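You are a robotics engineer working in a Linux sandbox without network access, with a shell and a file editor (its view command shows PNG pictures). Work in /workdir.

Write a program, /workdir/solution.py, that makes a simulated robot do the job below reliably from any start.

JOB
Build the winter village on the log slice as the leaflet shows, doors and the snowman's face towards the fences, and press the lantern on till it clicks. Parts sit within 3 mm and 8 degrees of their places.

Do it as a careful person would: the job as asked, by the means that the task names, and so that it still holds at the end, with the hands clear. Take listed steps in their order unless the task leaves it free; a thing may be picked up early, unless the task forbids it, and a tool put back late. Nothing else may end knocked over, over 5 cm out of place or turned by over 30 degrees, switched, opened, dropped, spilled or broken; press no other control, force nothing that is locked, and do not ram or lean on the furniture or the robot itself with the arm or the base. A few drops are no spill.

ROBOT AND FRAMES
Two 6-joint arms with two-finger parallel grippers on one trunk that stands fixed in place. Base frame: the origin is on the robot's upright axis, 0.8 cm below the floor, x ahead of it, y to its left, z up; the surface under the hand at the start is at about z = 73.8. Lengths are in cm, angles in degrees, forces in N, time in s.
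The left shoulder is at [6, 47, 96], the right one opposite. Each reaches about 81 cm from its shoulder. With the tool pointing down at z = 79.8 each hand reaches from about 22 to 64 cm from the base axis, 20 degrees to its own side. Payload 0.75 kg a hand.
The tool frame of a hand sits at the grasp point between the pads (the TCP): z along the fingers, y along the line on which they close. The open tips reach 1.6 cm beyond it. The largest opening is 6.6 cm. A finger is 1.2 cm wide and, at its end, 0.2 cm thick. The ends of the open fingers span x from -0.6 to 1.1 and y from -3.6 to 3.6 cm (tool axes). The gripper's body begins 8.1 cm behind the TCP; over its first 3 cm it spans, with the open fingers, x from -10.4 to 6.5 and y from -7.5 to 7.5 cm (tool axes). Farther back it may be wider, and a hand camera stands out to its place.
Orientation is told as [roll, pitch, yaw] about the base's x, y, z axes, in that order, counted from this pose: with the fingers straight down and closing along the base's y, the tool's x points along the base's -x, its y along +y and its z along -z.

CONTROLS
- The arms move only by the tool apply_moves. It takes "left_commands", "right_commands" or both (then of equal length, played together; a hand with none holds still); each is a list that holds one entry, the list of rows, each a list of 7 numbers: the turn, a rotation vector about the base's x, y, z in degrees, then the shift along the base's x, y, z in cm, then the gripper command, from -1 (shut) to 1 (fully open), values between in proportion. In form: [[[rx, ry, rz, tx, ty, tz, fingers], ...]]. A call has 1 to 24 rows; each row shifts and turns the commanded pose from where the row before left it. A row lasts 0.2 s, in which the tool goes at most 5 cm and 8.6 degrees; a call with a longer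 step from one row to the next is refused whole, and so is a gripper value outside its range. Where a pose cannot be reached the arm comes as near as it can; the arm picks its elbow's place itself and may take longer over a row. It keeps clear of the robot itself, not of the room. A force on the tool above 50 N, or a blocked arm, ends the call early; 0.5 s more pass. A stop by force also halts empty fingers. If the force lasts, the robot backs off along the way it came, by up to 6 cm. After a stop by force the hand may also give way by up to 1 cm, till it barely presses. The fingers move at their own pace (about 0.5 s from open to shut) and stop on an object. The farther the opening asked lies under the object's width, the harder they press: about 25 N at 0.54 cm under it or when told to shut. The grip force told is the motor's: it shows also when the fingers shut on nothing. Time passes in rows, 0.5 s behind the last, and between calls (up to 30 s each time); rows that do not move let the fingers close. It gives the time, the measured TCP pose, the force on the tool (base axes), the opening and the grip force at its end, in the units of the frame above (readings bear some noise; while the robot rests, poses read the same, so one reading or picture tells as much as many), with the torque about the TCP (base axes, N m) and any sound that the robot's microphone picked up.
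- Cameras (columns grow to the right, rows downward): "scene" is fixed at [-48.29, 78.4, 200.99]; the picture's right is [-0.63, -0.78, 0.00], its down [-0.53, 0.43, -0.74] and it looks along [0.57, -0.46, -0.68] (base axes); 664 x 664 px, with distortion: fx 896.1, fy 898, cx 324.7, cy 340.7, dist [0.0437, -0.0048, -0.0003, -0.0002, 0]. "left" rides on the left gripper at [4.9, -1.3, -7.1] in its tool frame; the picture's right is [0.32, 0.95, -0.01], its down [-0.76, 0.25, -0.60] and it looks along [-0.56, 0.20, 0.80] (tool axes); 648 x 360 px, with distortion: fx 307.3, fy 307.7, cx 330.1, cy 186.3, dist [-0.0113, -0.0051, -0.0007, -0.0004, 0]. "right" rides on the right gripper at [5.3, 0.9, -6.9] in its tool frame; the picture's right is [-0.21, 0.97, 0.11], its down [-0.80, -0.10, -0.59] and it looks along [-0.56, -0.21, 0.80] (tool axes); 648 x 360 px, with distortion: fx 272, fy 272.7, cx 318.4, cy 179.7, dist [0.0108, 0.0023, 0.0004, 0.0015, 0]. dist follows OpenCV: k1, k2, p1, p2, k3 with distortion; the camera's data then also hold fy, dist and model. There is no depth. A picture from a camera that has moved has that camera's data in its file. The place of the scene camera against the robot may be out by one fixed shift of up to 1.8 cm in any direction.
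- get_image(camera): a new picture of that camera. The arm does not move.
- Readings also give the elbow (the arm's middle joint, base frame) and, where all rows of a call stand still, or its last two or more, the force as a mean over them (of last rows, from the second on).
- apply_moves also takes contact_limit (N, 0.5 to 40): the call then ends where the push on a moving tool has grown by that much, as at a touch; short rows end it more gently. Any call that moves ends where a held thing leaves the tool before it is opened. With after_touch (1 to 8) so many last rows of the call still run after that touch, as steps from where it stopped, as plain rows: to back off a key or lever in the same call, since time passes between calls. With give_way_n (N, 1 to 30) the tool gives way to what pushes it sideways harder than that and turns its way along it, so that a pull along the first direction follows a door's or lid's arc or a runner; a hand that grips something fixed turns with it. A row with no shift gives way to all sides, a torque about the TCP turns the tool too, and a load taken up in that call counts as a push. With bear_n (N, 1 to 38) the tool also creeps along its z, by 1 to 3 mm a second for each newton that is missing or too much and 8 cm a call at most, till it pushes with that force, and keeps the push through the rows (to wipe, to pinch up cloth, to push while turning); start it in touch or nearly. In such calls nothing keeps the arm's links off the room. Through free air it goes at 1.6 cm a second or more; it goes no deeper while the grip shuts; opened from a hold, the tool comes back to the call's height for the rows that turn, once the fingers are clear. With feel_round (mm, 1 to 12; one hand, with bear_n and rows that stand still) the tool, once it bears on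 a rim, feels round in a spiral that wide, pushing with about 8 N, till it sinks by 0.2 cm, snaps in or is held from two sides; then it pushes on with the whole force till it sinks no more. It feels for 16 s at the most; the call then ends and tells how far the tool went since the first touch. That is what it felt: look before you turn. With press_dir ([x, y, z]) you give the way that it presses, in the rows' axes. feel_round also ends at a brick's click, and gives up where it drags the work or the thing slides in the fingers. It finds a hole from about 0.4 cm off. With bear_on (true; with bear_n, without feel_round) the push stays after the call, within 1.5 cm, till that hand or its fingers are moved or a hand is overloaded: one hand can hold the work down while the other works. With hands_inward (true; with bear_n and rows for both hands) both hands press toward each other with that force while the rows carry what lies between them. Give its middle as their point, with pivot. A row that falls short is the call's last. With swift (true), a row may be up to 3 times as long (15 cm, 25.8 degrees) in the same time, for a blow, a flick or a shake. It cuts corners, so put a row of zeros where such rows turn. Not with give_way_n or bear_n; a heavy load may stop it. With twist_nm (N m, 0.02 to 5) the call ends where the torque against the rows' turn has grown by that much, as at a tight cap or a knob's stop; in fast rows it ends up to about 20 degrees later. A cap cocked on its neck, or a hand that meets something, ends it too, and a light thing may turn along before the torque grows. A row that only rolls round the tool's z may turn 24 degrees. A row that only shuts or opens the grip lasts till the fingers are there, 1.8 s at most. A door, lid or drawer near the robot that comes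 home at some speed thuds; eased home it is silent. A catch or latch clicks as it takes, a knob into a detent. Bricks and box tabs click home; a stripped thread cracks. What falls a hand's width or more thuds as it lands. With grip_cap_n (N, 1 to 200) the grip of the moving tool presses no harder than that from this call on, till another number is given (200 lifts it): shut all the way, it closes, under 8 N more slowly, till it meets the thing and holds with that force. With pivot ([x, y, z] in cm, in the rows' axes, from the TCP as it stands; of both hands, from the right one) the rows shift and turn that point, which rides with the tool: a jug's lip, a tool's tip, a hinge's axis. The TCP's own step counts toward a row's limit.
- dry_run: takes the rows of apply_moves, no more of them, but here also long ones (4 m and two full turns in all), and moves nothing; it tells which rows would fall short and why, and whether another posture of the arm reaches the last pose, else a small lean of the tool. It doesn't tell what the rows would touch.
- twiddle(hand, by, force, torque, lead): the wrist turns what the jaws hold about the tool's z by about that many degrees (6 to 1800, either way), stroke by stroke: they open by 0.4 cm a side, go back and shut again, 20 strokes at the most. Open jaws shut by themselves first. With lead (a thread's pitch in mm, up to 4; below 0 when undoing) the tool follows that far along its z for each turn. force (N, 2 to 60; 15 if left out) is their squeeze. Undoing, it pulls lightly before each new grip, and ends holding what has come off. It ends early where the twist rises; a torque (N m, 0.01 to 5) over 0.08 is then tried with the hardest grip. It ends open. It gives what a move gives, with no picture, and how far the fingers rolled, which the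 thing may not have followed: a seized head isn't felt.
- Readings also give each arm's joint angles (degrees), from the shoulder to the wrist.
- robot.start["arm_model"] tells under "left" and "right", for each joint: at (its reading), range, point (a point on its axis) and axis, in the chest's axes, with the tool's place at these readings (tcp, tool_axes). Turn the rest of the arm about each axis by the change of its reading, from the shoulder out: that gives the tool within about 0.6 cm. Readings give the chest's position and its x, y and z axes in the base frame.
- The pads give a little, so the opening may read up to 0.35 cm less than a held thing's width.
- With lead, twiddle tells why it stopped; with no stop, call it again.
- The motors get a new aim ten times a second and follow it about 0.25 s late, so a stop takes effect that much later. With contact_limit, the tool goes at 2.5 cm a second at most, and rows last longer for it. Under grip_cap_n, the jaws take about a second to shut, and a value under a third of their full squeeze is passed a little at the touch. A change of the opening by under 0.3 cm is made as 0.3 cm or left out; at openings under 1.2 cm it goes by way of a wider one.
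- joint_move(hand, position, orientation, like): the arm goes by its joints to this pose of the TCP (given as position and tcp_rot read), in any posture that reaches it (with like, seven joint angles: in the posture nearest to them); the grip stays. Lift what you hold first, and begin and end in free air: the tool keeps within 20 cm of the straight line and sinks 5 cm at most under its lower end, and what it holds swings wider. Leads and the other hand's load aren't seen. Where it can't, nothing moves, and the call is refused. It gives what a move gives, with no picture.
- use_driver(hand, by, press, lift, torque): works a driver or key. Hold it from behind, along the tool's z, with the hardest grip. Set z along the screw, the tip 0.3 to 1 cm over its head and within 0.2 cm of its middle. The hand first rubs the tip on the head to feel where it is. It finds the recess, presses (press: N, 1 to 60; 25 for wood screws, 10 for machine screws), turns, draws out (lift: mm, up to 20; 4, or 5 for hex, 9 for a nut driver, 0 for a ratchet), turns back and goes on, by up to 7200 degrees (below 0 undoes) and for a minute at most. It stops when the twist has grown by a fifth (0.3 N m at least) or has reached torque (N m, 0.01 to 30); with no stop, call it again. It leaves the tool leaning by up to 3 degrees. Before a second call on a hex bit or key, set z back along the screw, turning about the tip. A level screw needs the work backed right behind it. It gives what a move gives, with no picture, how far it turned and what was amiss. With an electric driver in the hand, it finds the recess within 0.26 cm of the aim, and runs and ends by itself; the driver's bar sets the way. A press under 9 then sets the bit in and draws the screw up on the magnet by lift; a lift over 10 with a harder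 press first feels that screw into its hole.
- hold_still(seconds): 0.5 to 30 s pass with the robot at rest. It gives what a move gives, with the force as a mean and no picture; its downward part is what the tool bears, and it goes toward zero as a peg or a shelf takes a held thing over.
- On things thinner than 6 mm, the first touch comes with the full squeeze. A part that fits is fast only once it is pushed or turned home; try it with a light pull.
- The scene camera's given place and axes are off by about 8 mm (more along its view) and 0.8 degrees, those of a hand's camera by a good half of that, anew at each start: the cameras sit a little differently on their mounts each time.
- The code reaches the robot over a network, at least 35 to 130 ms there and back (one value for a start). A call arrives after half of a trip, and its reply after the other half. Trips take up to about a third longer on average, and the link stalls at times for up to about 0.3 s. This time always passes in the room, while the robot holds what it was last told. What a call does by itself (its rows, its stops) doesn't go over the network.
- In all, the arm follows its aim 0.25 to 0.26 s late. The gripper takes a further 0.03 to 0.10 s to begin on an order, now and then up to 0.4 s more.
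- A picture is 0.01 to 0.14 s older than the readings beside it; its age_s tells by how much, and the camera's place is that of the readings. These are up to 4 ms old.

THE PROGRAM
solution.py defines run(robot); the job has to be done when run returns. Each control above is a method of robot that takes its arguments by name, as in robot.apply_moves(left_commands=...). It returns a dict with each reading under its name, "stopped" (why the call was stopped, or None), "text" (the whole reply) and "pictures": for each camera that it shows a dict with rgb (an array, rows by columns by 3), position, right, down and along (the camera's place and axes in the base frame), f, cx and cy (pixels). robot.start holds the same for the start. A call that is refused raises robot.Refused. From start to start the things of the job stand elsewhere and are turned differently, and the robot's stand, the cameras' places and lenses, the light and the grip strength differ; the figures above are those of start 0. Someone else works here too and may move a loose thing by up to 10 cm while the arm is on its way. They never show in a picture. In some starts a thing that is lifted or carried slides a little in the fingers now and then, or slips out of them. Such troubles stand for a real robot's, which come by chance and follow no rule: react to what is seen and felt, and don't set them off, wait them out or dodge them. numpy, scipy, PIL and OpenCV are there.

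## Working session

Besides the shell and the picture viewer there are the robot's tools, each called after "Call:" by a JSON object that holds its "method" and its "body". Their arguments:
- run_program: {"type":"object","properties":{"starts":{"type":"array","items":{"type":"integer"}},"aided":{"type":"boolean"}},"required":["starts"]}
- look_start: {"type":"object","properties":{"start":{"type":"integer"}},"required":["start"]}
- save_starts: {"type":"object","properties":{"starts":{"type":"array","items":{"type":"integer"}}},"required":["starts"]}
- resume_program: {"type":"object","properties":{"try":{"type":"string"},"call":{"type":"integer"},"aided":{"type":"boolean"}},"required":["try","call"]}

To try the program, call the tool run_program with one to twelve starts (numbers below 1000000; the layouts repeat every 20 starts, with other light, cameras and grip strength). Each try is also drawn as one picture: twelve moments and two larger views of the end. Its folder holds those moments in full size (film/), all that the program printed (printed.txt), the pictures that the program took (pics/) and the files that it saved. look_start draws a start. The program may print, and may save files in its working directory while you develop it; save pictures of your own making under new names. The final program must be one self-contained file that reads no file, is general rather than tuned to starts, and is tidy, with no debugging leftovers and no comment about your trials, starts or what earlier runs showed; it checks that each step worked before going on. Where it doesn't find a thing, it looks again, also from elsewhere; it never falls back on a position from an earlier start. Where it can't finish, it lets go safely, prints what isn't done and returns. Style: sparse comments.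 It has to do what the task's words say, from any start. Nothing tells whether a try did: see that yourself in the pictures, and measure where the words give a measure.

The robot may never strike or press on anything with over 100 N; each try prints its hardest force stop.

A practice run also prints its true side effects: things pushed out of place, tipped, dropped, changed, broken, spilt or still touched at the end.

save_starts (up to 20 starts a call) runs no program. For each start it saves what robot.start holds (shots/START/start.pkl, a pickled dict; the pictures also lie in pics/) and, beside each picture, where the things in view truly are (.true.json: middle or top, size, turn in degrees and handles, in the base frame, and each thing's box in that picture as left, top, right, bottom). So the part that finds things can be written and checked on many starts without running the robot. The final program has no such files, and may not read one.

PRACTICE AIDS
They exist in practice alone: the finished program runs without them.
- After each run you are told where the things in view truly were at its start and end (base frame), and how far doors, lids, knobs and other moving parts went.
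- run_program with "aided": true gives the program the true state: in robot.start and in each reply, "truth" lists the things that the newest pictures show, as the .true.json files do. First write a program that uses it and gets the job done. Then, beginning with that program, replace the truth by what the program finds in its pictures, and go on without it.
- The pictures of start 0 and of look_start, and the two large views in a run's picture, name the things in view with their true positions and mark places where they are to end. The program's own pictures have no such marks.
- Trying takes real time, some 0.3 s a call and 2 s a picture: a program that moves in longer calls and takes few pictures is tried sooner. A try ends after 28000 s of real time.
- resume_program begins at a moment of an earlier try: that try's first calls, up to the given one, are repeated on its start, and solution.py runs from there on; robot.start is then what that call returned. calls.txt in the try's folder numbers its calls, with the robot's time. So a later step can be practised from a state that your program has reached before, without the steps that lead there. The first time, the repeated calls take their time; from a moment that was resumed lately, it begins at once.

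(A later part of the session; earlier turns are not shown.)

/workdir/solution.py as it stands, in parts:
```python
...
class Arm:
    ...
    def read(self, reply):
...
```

```bash
cd /workdir && cat dev/src/60_handle.py
```

```text
# ---------------------------------------------------------------- handling

def withdraw(arm, part, opening):
    """Opens the fingers and lifts them clear of the part."""
    arm.set_fingers(opening)
    arm.load = None
    arm.go(raised(arm.tool, 1), raised(arm.tool, max(part.top + 3 - arm.tool[2, 3], 2)), pace=1.5, trust=1)


def fit_hold(site, arm, margin=0.05):
    """Looks how the held part sits in the fingers; it may have slid or swung between them. Gives the view."""
    part, (whole,) = arm.load, colour_code(site, [arm.look()])
    part.pose = arm.tool @ arm.hold
    views, axes = site.focused([whole], part), np.kron(np.eye(2), arm.tool[:3, :3])
    firm, loose = (axes / np.square(np.multiply(spread, [DEG] * 3 + [1] * 3)) @ axes.T
                   for spread in ([.8, 1, 1, .04, .04, .03], [1.5, 8, 1.5, .25, .05, .25]))
    T, _, met = fit(views, part.shape.edges, part.pose, firm, [4, 3, 2], arm.tool @ arm.first_hold)
    slides = [fit(views, part.shape.edges, raised(T, height), loose, [8, 6, 4, 3, 2]) for height in (0, .4, .8, -.35, -.7, -1.05)]
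    pinch = carried(inverse(T) @ arm.tool, TIP[None] - 0.5 * UP)
    scores = [share - length(carried(slid - T, pinch)[0] * [.9, .9, .08]) for slid, _, share in slides]
    note('   hold met %.2f slid %.2f w %.2f' % (met, max(scores), arm.width), change(arm.first_hold, inverse(arm.tool) @ T) / ([DEG] * 3 + [.1] * 3), change(inverse(arm.tool) @ T, inverse(arm.tool) @ slides[np.argmax(scores)][0]) / ([DEG] * 3 + [.1] * 3))
    if max(scores) > max(met + (0.15 if part.kind.bristly else margin), 0.45):
        note('  SLID')
        T = slides[np.argmax(scores)][0]
        arm.first_hold = inverse(arm.tool) @ T
    part.pose, arm.hold = T, inverse(arm.tool) @ T
    return whole.without(part.hulls())


def pick(site, part, move):
    """Takes a part up. False if it is not there or the fingers miss it."""
    arm, kind, grasp = move.arm, part.kind, move.grasp
    opening = arm.opening = min(kind.spans[move.grip] + 1.6, WIDEST)
    tool = part.pose @ grasp
    above = max(part.top + 3 - tool[2, 3], 5)
    # a leaning hand sees the part only from farther back
    outlook = shift(above * (UP + max(-tool[2, 0], 0) * tool[:3, 0] * [1, 1, 0])) @ tool
    site.travel(arm, raised(outlook, max(1 - site.relief().gap(carried(outlook, hand_points(opening)), 1), 0)))
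    for heights, spans in (((above, 2), (0.4, 1.5)), ((1.05, 0.05), (0.4,)), ((), ())):
        if not track(site, part, colour_code(site, [arm.look()]), firmness(.3, 3, .15, .04), spans) and heights:
            withdraw(arm, part, opening)
            return False
        if heights:
            arm.go(*(raised(part.pose @ grasp, height) for height in heights))
    if length(change(arm.tool, part.pose @ grasp)[3:]) > 0.2:
        arm.go(part.pose @ grasp)
    hold = inverse(arm.tool) @ part.pose
    if length((hold @ grasp)[:3, 3]) < 0.7:
        arm.set_fingers(0, 4)
    note('  gripped', arm.width, 'miss', change(arm.tool, part.pose @ grasp)[3:] * 10)
    if abs(arm.width + 0.1 - kind.widths[move.grip]) > 0.4:
        part.dislike = part.dislike + move.alike
        withdraw(arm, part, opening)
        return False
    # the pads centre the part and square it up
    off = change(np.eye(4), shift(-TIP) @ hold @ grasp @ shift(TIP)) * [0, 1, kind.round, 1, 0, 1]
    arm.load, arm.hold = part, shift(TIP) @ motion(off) @ shift(-TIP) @ inverse(grasp)
    arm.first_hold = arm.hold
    if arm.go(raised(arm.tool, 1.2), pace=0.6, trust=1):
        arm.go(raised(arm.tool, 2.5))
    if arm.still_holds():
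        fit_hold(site, arm, 0.02)
    return arm.still_holds()


def touch_down(arm):
    """Lowers the hand till what it holds is borne."""
    for _ in range(4):
        height = arm.tool[2, 3]
        arm.go(raised(arm.tool, -0.3), pace=0.3, trust=0)
        note('  touched', (height - arm.tool[2, 3]) * 10, arm.force)
        if height - arm.tool[2, 3] < 0.15:
            return


def set_down(site, arm, pose):
    """Rests the held part at a pose."""
    site.travel(arm, raised(pose, 3) @ inverse(arm.hold))
    for height in (0.7, 0.1):
        if not arm.still_holds():
            return
        fit_hold(site, arm)
        arm.go(raised(pose, height) @ inverse(arm.hold), pace=0.4)
    touch_down(arm)


class Entry:
    """One try at putting the held part home: a corner first, sideways to the walls, then down.

    Each further try comes from another side and sweeps a longer way.
    """

    def __init__(self, site, place, move, attempt):
        self.site, self.place, self.move, self.arm, self.attempt = site, place, move, move.arm, attempt
        self.depth, self.sees_slice = KINDS[place.name].depth, False
        self.way, self.tilt = move.entries[attempt % len(move.entries)]
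        if self.tilt.any():
            self.start = -(0.19 + 0.04 * min(attempt, 5)) * self.way
        else:
            self.start = 0.06 * min(attempt // 2, 3) * turn(2, 2.4 * attempt)[:3, 0]

    def aim(self, height, aside, tilted=1):
        """The tool's pose that has the part at a height over the mouth of its place."""
        near = motion([*tilted * self.tilt, *aside[:2], self.depth + height])
        return self.place.seat(self.site.slice) @ near @ self.move.turned @ inverse(self.arm.hold)

    @property
    def offset(self):
        return (inverse(self.place.seat(self.site.slice)) @ self.arm.tool @ self.arm.hold)[:3, 3] - self.depth * UP

    def approach(self):
        site, arm, base = self.site, self.arm, self.place.base
        if self.attempt:
            arm.go(raised(arm.tool, 1), self.aim(2.8, self.start - 0.5 * self.way), pace=0.8, trust=1)
        else:
            site.travel(arm, self.aim(4, self.start - 0.6 * self.way))
        views = []
        for height, back in ((1.4, 0.25), (0.45, 0.04), (None, 0)):
            if not arm.still_holds():
                return False
            views.append(fit_hold(site, arm))
            self.sees_slice |= site.track_slice(views[-2:]) > 0.3
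            if base:
                track(site, base.part, views, firmness(.3, .5, .05, .03), ())
            if height:
                arm.go(self.aim(height, self.start - back * self.way), pace=0.6)
        miss = self.offset - self.start
        if length(miss[:2]) > 0.13 or miss[2] > 0.65:
            arm.go(self.aim(0.3, self.start), pace=0.3)
        note('  at mouth', miss * 10, (self.offset - self.start) * 10, 'way', self.way[:2], change(self.aim(0, self.start), arm.tool)[:3] / DEG)
        return self.sees_slice

    def slide_in(self):
        arm, start = self.arm, self.start
        if not self.tilt.any():
            for height in (-0.15, -0.5):
                arm.go(self.aim(height, start), pace=0.15, trust=0)
                note('  pecked', self.offset * 10, arm.force)
            return
        end = 0.08 * self.way - start / 2
        arm.go(self.aim(-0.15, start), self.aim(-0.2, end), self.aim(-0.45, end), pace=0.12, trust=0)
        note('  slid in', self.offset * 10, arm.force)
        if self.offset[2] > -0.3 and np.min(self.offset[:2] * np.sign(self.way[:2])) < 0.12:
            arm.go(raised(arm.tool, 0.02), self.aim(self.offset[2] - 0.05, end + 0.18 * self.way),
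                   self.aim(-0.5, end + 0.09 * self.way), pace=0.12, trust=0)
            note('  pushed', self.offset * 10, arm.force)
        if self.offset[2] > -0.3 and length(self.offset[:2]) < 0.2:
            self.wiggle(-0.5, 1)

    def wiggle(self, height, tilted):
        arm, middle = self.arm, self.aim(height, self.offset / 2, tilted)
        circle = [motion([0, 0, 0.025 * np.sin(1.5 * a), *0.15 * turn(2, a)[:2, 0], 0]) for a in np.arange(1, 9) * np.pi / 4]
        arm.go(*middle @ arm.hold @ circle @ inverse(arm.hold), middle, pace=0.5, trust=0)
        note('  wiggled', self.offset * 10, arm.force)

    def allow_for_floor(self):
        """A part that seems to lie deeper than its seat has slid up between the fingers."""
        arm, excess = self.arm, -self.depth - self.offset[2]
        if excess > 0.3:
            arm.first_hold = arm.hold = inverse(arm.tool) @ raised(arm.tool @ arm.hold, excess - 0.1)

    def run(self):
        """True if the part is down in its place."""
        arm = self.arm
        if not self.approach():
            return False
        self.slide_in()
        if self.offset[2] > -0.22 or not arm.still_holds():
            return False
        aside = self.offset / 2
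        arm.go(self.aim(0.05 - self.depth, aside, 0.7), self.aim(-0.2 - self.depth, aside, 0), pace=0.35, trust=0)
        note('  down', (self.offset + self.depth * UP) * 10, arm.force)
        if self.offset[2] < -0.15 - self.depth:
            touch_down(arm)
        elif 0.12 - self.depth < self.offset[2] < -0.22:
            self.wiggle(-self.depth - 0.35, 0)
        if not arm.still_holds():
            return False
        felt = self.offset[2]
        self.allow_for_floor()
        fit_hold(self.site, arm)
        self.allow_for_floor()
        short = max(felt, self.offset[2]) + self.depth
        return short < min(0.25 + 0.04 * self.attempt, self.depth / 2) or self.place.name == 'lantern' and self.site.clicked


def insert(site, place, move):
    """Tries to put the held part home. False if that fails and the hand still holds it."""
    for attempt in range(8):
        entry = Entry(site, place, move, attempt)
        if entry.run() or not move.arm.still_holds():
            note(' RESULT', place.name, 'attempt', attempt)
            return True
        if not entry.sees_slice:
            break
    note(' RESULT', place.name, 'attempt', 9)
    return False


def carry(site, part, place, move):
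    """Makes one move of a plan. False if it is not known where the part then is."""
    arm, origin = move.arm, part.pose
    if pick(site, part, move):
        if move.rest is not None:
            set_down(site, arm, move.rest @ move.turned)
        else:
            part.dislike = part.dislike + 3 * move.alike
            if not insert(site, place, move):
                set_down(site, arm, origin)
    if not arm.load:
        return False
    held = arm.still_holds()
    if not held:
        note(' DROPPED')
    withdraw(arm, part, part.kind.spans[move.grip] + 1.2)
    return held


def fingertip_poses(site, points, width, *without):
    """The arm and the poses, as upright as can be, that bring the fingertips to each of the points."""
    relief, found = site.relief(*without), []
    for arm in site.arms:
        angles = grid(np.arange(0, 360, 10) * DEG, np.arange(-50, 51, 5) * DEG)
        poses = tool_pose(np.array(points)[:, None], *angles.T) @ shift(-TIP)
        free = arm.reaches(poses) & arm.reaches(raised(poses, 7)) & (relief.gap(carried(raised(poses, 0.8), hand_points(width)), 1) > 0)
        costs = np.where(free.all(0), (angles[:, 1] / (15 * DEG)) ** 2 + arm.tightness(poses).max(0), np.inf)
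        found.append((costs.min(), arm, poses[:, costs.argmin()]))
    cost, arm, poses = min(found, key=lambda option: option[0])
    if not np.isfinite(cost):
        raise Unfinished('no hand gets at the spot')
    return arm, poses


def press_home(site, lantern):
    """Presses on the lantern's cap with the fingertips, harder step by step, till it clicks."""
    arm, (touch,) = fingertip_poses(site, carried(lantern.pose, 2.05 * UP[None]), 3, lantern)
    touch = inverse(shift(lantern.middle)) @ touch
    arm.opening = 3
    site.travel(arm, shift(lantern.middle + 3.5 * UP) @ touch)
    for height in (1.8, 0.8):
        if not track(site, lantern, colour_code(site, [arm.look()]), firmness(.3, 1, .1, .04)):
            return
        arm.go(shift(lantern.middle + height * UP) @ touch, pace=0.6)
    arm.set_fingers(0.8)
    arm.go(shift(lantern.middle - 0.15 * UP) @ touch, pace=0.2, trust=0)
    goal = shift(lantern.middle) @ touch @ shift(TIP)
    for _ in range(15):
        tip = arm.tool @ shift(TIP)
        rates = change(tip, arm.tool_at(arm.q + 1e-4 * np.eye(6)) @ shift(TIP)).T * 1e4
        miss = change(tip, goal)
        note('  press', -miss[3:] * 10, arm.force, arm.width)
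        if arm.clicked or arm.reply['stopped'] or length(miss[3:]) > 0.8:
            break
        arm.lean_on(0.6 * np.linalg.solve(rates, miss * [1, 1, 1, 1, 1, 0]) - 0.35 * rates[5] / (rates[5] @ rates[5]))
    arm.lean_on(-arm.strain)
    note('  press eased', change(goal, arm.tool @ shift(TIP))[3:] * 10, arm.force, arm.width)
    withdraw(arm, lantern, 3.6)


def draw_near(site):
    """Drags the slice a little by the fingertips in a bore, if that brings its places within reach. False if not."""
    way = best_drag(site)
    if way is None:
        return False
    arm, (start, end) = fingertip_poses(site, way, 0)
    arm.opening = 0
    site.travel(arm, raised(start, 4))
    for height in (1.5, 0):
        arm.go(raised(start, height), pace=0.6, trust=0.5 * (height > 0))
    arm.go(end, pace=0.4, trust=0)
    note('  dragged', way, change(end, arm.tool)[3:] * 10)
    arm.go(shift(0.4 * unit(way[0] - way[1])) @ arm.tool, raised(arm.tool, 4), trust=1)
    sight_slice(site)
    note('  slice moved', change(site.home, site.slice) / ([DEG] * 3 + [1] * 3))
    return True
```

```bash
cd /workdir && dev/nt 017_start72 605 860 | cut -c1-170 | head -130
```

```text
 610 track lamp met 0.72 judge 0.00 [ 0.17 0.48 -1.84 -0.44 0.1 0.21]
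 610 sits lamp [ 0.03 0. -0.28] tilt 0.53 turned 0.03
 610 PLAN fir left cost 0.08 grip 0 lean 5.00 
 612 track fir met 0.42 judge 0.00 [ 0.04 -0.01 -0.03 -0.15 -0.09 -0.05]
 624 search fir 16 0.90 (array([46.2 , 36.37, 74.41]), np.float64(0.9999715522669805))
 624 refit 0.58 0.62 [-0.61 -0.88 50.37 0.2 0.02 -0.12] 0.99
 624 refit 0.59 0.59 [ 0.69 -0.39 -34.33 0.3 -0.04 -0.34] 1.01
 635 search fir 4 0.79 (array([46.19, 36.38, 74.43]), np.float64(0.9999657874863929))
 635 refit 0.58 0.60 [ -1.34 -0.95 101.26 0.22 0.01 -0.05] 0.96
 635 refit 0.60 0.60 [-0.13 -0.46 12.82 0.18 -0.03 -0.14] 1.05
 635 sure 1.38
 681 found fir 1.25 [46.19 36.41 74.44]
 692 search fir 4 0.73 (array([46.19, 36.4 , 74.48]), np.float64(0.9999832575993175))
 692 refit 0.59 0.63 [ 1.4 0.18 -112.5 0.19 -0.02 -0.16] 1.01
 692 refit 0.61 0.63 [-0.17 -0.51 0.78 0.24 -0.1 -0.16] 1.01
 692 sure 1.41
 692 sits fir [-210.97 -6.5 -15.83] tilt 0.56 turned 1.66
 692 PLAN fir left cost 0.07 grip 0 lean 5.00 
 695 track fir met 0.42 judge 0.28 [ 0.07 -0.03 0.27 -0.77 -0.06 -0.05]
 697 track fir met 0.58 judge 0.00 [ 0.05 0.03 -0.3 0.24 0.01 -0.25]
 699 track fir met 0.56 judge 0.70 [-0.02 -0.19 0.3 -0.18 0.13 -0.14]
 700 gripped 3.47 miss [-1.03 0.79 -1.53]
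 703 hold met 0.72 slid 0.68 w 3.47 [ 0.16 0.33 -0.13 -0.02 0.15 0.21] [ 0.19 1.54 -0.01 -0.57 0.14 2.68]
 705 hold met 0.77 slid 0.75 w 3.47 [-0.2 -0.51 0.15 -0.18 0.2 -0.08] [-0.11 -0.51 0.21 -0. 0.06 -0.3 ]
 707 hold met 0.74 slid 0.72 w 3.47 [-0.07 -0.33 0.1 -0. 0.17 -0.03] [-0.09 -0.45 0.11 0.21 -0.02 -0.95]
 709 hold met 0.73 slid 0.74 w 3.47 [-0.1 0.12 0.07 0.07 0.25 -0.09] [-0.18 0.03 -0.17 0.08 0.2 0.03]
 710 at mouth [-1.03 -1.02 4.01] [1.18 1.33 3.57] way [0.19 0.98] [-0.16 0.06 -0.04]
 711 slid in [ 0.94 1.32 -4.24] [-0.9 -1.3 3.6]
 712 down [ 1.28 1.28 -0.07] [ 13.9 -10.1 -2.9]
 713 hold met 0.71 slid 0.72 w 3.47 [ 0.01 0.02 -0.02 0.02 -0.09 -0.1 ] [ 0.03 -1.48 0.1 -0.5 -0.06 -1.28]
 713 RESULT fir attempt 0
 719 track fir met 0.69 judge 2.03 [-0.43 -0.21 0.31 -0.92 0.04 -0.16]
 719 sits fir [ 0.82 -0.48 -0.35] tilt 0.94 turned 0.42
 719 PLAN fir right cost 9.79 grip 1 lean 20.00 
 722 track fir met 0.53 judge 0.00 [-0.01 0.03 -0.31 -0.33 -0.72 -0.1 ]
 724 track fir met 0.66 judge 0.91 [ 0.14 0.1 -0.26 -0.07 0.36 -0.24]
 726 track fir met 0.77 judge 2.13 [ 0.18 -0.03 -0.55 0.21 0.12 -0.15]
 727 gripped 3.62 miss [1.99 1.97 0.69]
 730 hold met 0.71 slid 0.72 w 3.62 [-1.86 -0.06 1.07 -0.43 1.66 -0.18] [-0.62 0.44 0.21 0.15 0.19 -0.77]
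 733 hold met 0.73 slid 0.68 w 3.62 [-2.47 -0.24 1.42 -0.67 1.75 -0.1 ] [-0.73 -0.17 0.26 -0.06 0.18 -0.04]
 735 hold met 0.72 slid 0.74 w 3.62 [-2.43 -0.08 1.44 -0.63 1.77 -0.08] [-0.44 -0.2 0.19 -0.05 0.13 -0.14]
 737 hold met 0.73 slid 0.73 w 3.62 [-2.36 -0.09 1.37 -0.69 1.74 -0.03] [-0.42 -0.19 0.11 0. 0.15 -0.39]
 738 at mouth [-2.47 0.01 5.16] [-0.56 -0.6 1.52] way [ 0.93 -0.37] [0.24 0.11 0.27]
 739 slid in [-0.38 0.88 -1.37] [-13.8 -12.7 5.2]
 740 pushed [ 1.66 2.59 -0.84] [-15.3 -14.9 5.4]
 742 hold met 0.73 slid 0.72 w 3.62 [-2.66 -0.09 1.57 -0.65 1.93 -0.15] [-0.36 -0.34 0.17 0. 0.13 -0.53]
 744 hold met 0.72 slid 0.76 w 3.62 [-2.6 -0.16 1.47 -0.69 1.88 -0.13] [-0.57 -0.12 0.12 -0.06 0.21 -0.04]
 746 hold met 0.57 slid 0.64 w 3.62 [-2.29 -0.01 1.31 -0.66 1.81 0. ] [-0.73 -0.42 0.26 -0.05 0.27 -0.57]
 746 at mouth [ 0.62 -0.2 3.03] [ 0.62 -0.2 3.03] way [-0.37 -0.93] [-0.63 -0.07 0.18]
 747 slid in [-1.34 1.4 -2.95] [-1.2 -3. 4.1]
 748 pushed [-2.68 0.74 -1.65] [-3.5 -4. 1.8]
 750 hold met 0.74 slid 0.73 w 3.60 [-2.99 -0.08 1.71 -0.7 1.98 0.01] [-0.57 -0.22 0.31 -0.12 0.2 -0.01]
 752 hold met 0.77 slid 0.77 w 3.60 [-2.94 -0.15 1.74 -0.75 2.01 -0. ] [-0.52 -0.04 0.08 -0.08 0.16 0.21]
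 754 hold met 0.54 slid 0.68 w 3.60 [-2.62 0.15 1.5 -0.49 1.65 -0.1 ] [-0.73 -0.72 0.07 -0.23 0.52 -0.64]
 754 at mouth [ 0.86 -0.15 1.37] [ 0.86 -0.15 1.37] way [ 0.93 -0.37] [-0.81 -0.1 0.42]
 755 slid in [ 1.47 0.41 -0.42] [-6.1 -5.2 4.8]
 756 pushed [ 1.73 1.5 -0.53] [-3.8 -4.4 4.1]
 758 hold met 0.76 slid 0.77 w 3.60 [-2.83 0.03 1.65 -0.62 2.07 -0.09] [-0.49 -0.17 0.08 -0.01 0.16 -0.25]
 760 hold met 0.69 slid 0.73 w 3.60 [-2.79 -0.1 1.6 -0.67 2.02 -0.18] [-0.6 -0.4 0.06 0. 0.26 -0.68]
 762 hold met 0.69 slid 0.72 w 3.60 [-2.7 -0.09 1.58 -0.7 2. -0.06] [-0.64 -0.26 0.15 0.01 0.3 -0.5 ]
 763 at mouth [-1.3 1.57 4.94] [ 0.67 -1.96 -0.45] way [-0.37 -0.93] [-0.43 0.37 0.15]
 764 slid in [-2.43 -1.59 -1.03] [1. 1.8 5.1]
 766 hold met 0.70 slid 0.72 w 3.60 [-3.14 0.09 1.79 -0.6 2.13 -0.05] [-0.55 -0.29 0.24 -0.09 0.25 -0.29]
 768 hold met 0.66 slid 0.72 w 3.60 [-2.71 0.01 1.57 -0.67 2.11 -0.17] [-0.82 -0.39 0.32 -0.01 0.26 -0.49]
 770 hold met 0.64 slid 0.66 w 3.60 [-2.84 0.26 1.6 -0.55 2.05 -0.05] [-0.76 -0.81 0.29 -0.05 0.33 -1.07]
 770 at mouth [-0.42 -0.11 1.89] [-0.42 -0.11 1.89] way [ 0.93 -0.37] [-0.2 0.42 -0.15]
 772 slid in [ 1.51 0.82 -0.95] [5.7 6.5 6.9]
 773 pushed [ 3.19 -0.03 -1.05] [-14.4 -14.7 4.8]
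 775 hold met 0.69 slid 0.74 w 3.60 [-3.1 0.51 1.76 -0.4 2.26 -0.16] [-0.45 -0.29 0.32 0.04 0.21 -0.57]
 777 hold met 0.61 slid 0.70 w 3.60 [-2.84 0.28 1.66 -0.52 2. -0.14] [-0.81 -0.42 0.22 0.1 0.51 -0.96]
 779 hold met 0.64 slid 0.66 w 3.60 [-2.75 0.33 1.62 -0.51 2.09 -0.05] [-1.04 -0.73 0.2 0.16 0.46 -1.62]
 779 at mouth [-0.24 0.56 4.69] [-0.24 0.56 4.69] way [-0.37 -0.93] [ 0.06 -0.14 -0.2 ]
 780 slid in [-2.04 -0.61 -1.54] [ 3.4 3.2 10.3]
 781 pushed [-3.29 -1.65 -1.55] [-12.3 -11.4 6.5]
 783 hold met 0.67 slid 0.71 w 3.58 [-3.14 1.14 1.9 -0.04 2.21 -0.14] [-0.93 -0.32 0.37 -0. 0.38 -0.48]
 785 hold met 0.67 slid 0.72 w 3.58 [-3.26 1.08 1.91 -0.07 2.34 -0.17] [-0.73 -0.1 0.39 0.1 0.29 -0.62]
 787 hold met 0.46 slid 0.65 w 3.58 [-2.04 0.7 1.25 -0.14 0.79 -0.08] [-1.7 0.09 0.71 0.29 1.74 -1.2 ]
 787 SLID
 788 at mouth [ 1.12 -2.39 -0.03] [-0.14 -0.61 1.85] way [ 0.93 -0.37] [-0.24 0.01 0.12]
 789 slid in [ 1.12 1.67 -0.25] [4.8 5.4 7. ]
 790 pushed [ 2.22 2.1 -0.46] [-8.2 -8.7 4.4]
 792 hold met 0.81 slid 0.80 w 3.58 [-0.07 1.29 -0.04 0.69 0.14 -0.1 ] [-0.08 0.13 -0.07 0.1 0.03 -0.16]
 794 hold met 0.74 slid 0.76 w 3.58 [-0.15 1.29 -0.04 0.65 0.16 -0.12] [-0.11 0.12 -0.08 0.12 0.03 -0.18]
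 796 hold met 0.76 slid 0.76 w 3.58 [-0.22 1.29 -0.05 0.65 0.18 -0.08] [-0.07 0.06 -0.12 0.13 0.02 -0.35]
 797 at mouth [-2.01 0.65 4.9 ] [ 1.22 -2.08 -0.79] way [-0.37 -0.93] [-0.42 0.66 0.09]
 798 slid in [-2.51 -1.01 -0.78] [0.8 0.3 4.5]
 799 pushed [-1.68 -1.57 -0.56] [-6. -6.7 3.8]
 799 RESULT fir attempt 9
 802 hold met 0.81 slid 0.78 w 3.58 [-0.15 1.56 -0.07 0.89 0.33 -0.35] [-0.04 -0.1 -0.12 0.16 0.03 -0.75]
 804 hold met 0.81 slid 0.76 w 3.58 [-0.2 1.65 -0.03 0.91 0.36 -0.32] [-0. -0.37 -0.18 0.18 0.02 -1.19]
 806 touched 0.10 [2.7 2.3 8.7]
 813 track fir met 0.79 judge 1.70 [ 0.58 -0.46 -0.96 0.03 0.38 1.61]
 813 sits fir [272.5 -44.3 -15.54] tilt 0.42 turned 3.35
 819 PLAN fir right cost 8.20 grip 0 lean 20.00 
 822 track fir met 0.58 judge 0.12 [-0.13 -0.22 -0.36 0.12 -0.37 -0.12]
 824 track fir met 0.70 judge 1.41 [ 0.02 0.04 -0.63 -0.22 0.17 -0.04]
 826 track fir met 0.79 judge 1.89 [ 0.01 -0.16 0.13 0.09 0.28 -0.26]
 827 gripped 3.42 miss [0.98 0.94 0.56]
 830 hold met 0.83 slid 0.83 w 3.42 [ 0. 0.18 0.1 -0.1 0.01 -0.05] [ 0.1 -0.08 0.28 0.02 0.02 -0.19]
 833 hold met 0.75 slid 0.76 w 3.42 [ 0.24 0.12 0.08 -0.24 -0.11 0.15] [-0.05 0.25 -0.01 -0.04 -0.03 0.47]
 835 hold met 0.76 slid 0.74 w 3.42 [ 0.23 0.09 0.01 -0.24 -0.09 0.1 ] [-0.01 0.23 0.08 -0.06 -0.02 0.44]
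 837 hold met 0.72 slid 0.69 w 3.42 [ 0.12 0.16 -0.02 -0.23 -0.06 0.15] [-0.17 0.4 -0.2 -0.08 -0.07 0.79]
 838 at mouth [-0.34 1.29 4.97] [0.35 0.52 3.29] way [-0.36 -0.93] [0.02 0.02 0.23]
 839 slid in [-0.77 0.59 -4.1 ] [8.1 6.1 3.7]
 840 down [-0.93 0.92 -1.24] [-19.2 -16. 3. ]
 841 hold met 0.69 slid 0.70 w 3.42 [ 0.02 0.53 0.01 -0.07 -0.07 0.11] [-0.08 0.01 0.01 -0.12 -0. 0.31]
 841 RESULT fir attempt 0
 847 track fir met 0.76 judge 1.65 [ 0.47 -0.7 -1.47 0.47 -0.09 0.09]
 847 sits fir [-0.3 0.82 -1.08] tilt 0.55 turned 1.51
 847 PLAN spruce left cost 0.08 grip 0 lean 5.00 
 850 track spruce met 0.71 judge 1.98 [ 0.01 -0.11 0.06 0.15 0.02 -0.05]
 852 track spruce met 0.68 judge 2.22 [ 0.01 -0.14 0.14 0.03 0.04 -0.09]
 854 track spruce met 0.63 judge 1.96 [-0.02 -0.15 -0.16 -0.01 -0.01 -0.06]
 855 gripped 2.46 miss [ 1.49 -0.14 0.36]
 858 hold met 0.80 slid 0.81 w 2.46 [-0.06 0.57 0.02 0.09 0.25 0.05] [0.12 0.79 0.07 0.08 0.01 0.08]
 860 hold met 0.68 slid 0.63 w 2.46 [-0.45 -0.31 0.05 -0.25 0.32 -0.01] [-0.86 0.06 0.01 -1.52 0.19 4.37]
```

```bash
cd /workdir && cat dev/src/*.py dev/rec.py > solution.py && python3 dev/lint.py | head -20; python3 -c "import ast;ast.parse(open('solution.py').read())"
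```

```text
unused local lathe angles
unused local genexpr name
unused local gable long
unused local fingers width
unused local finger_edges along
unused local edges_of view
unused local send fingers
unused local go pace
unused local sweep marks
undefined top self
unused local relief without
unused local track prior
unused local entry_costs depth
unused local free_spots relief
unused local plan attitudes
unused local costs_at pose
unused local fit_hold loose
unused local fit_hold pinch
unused globals {'_os'}
unused methods []
```

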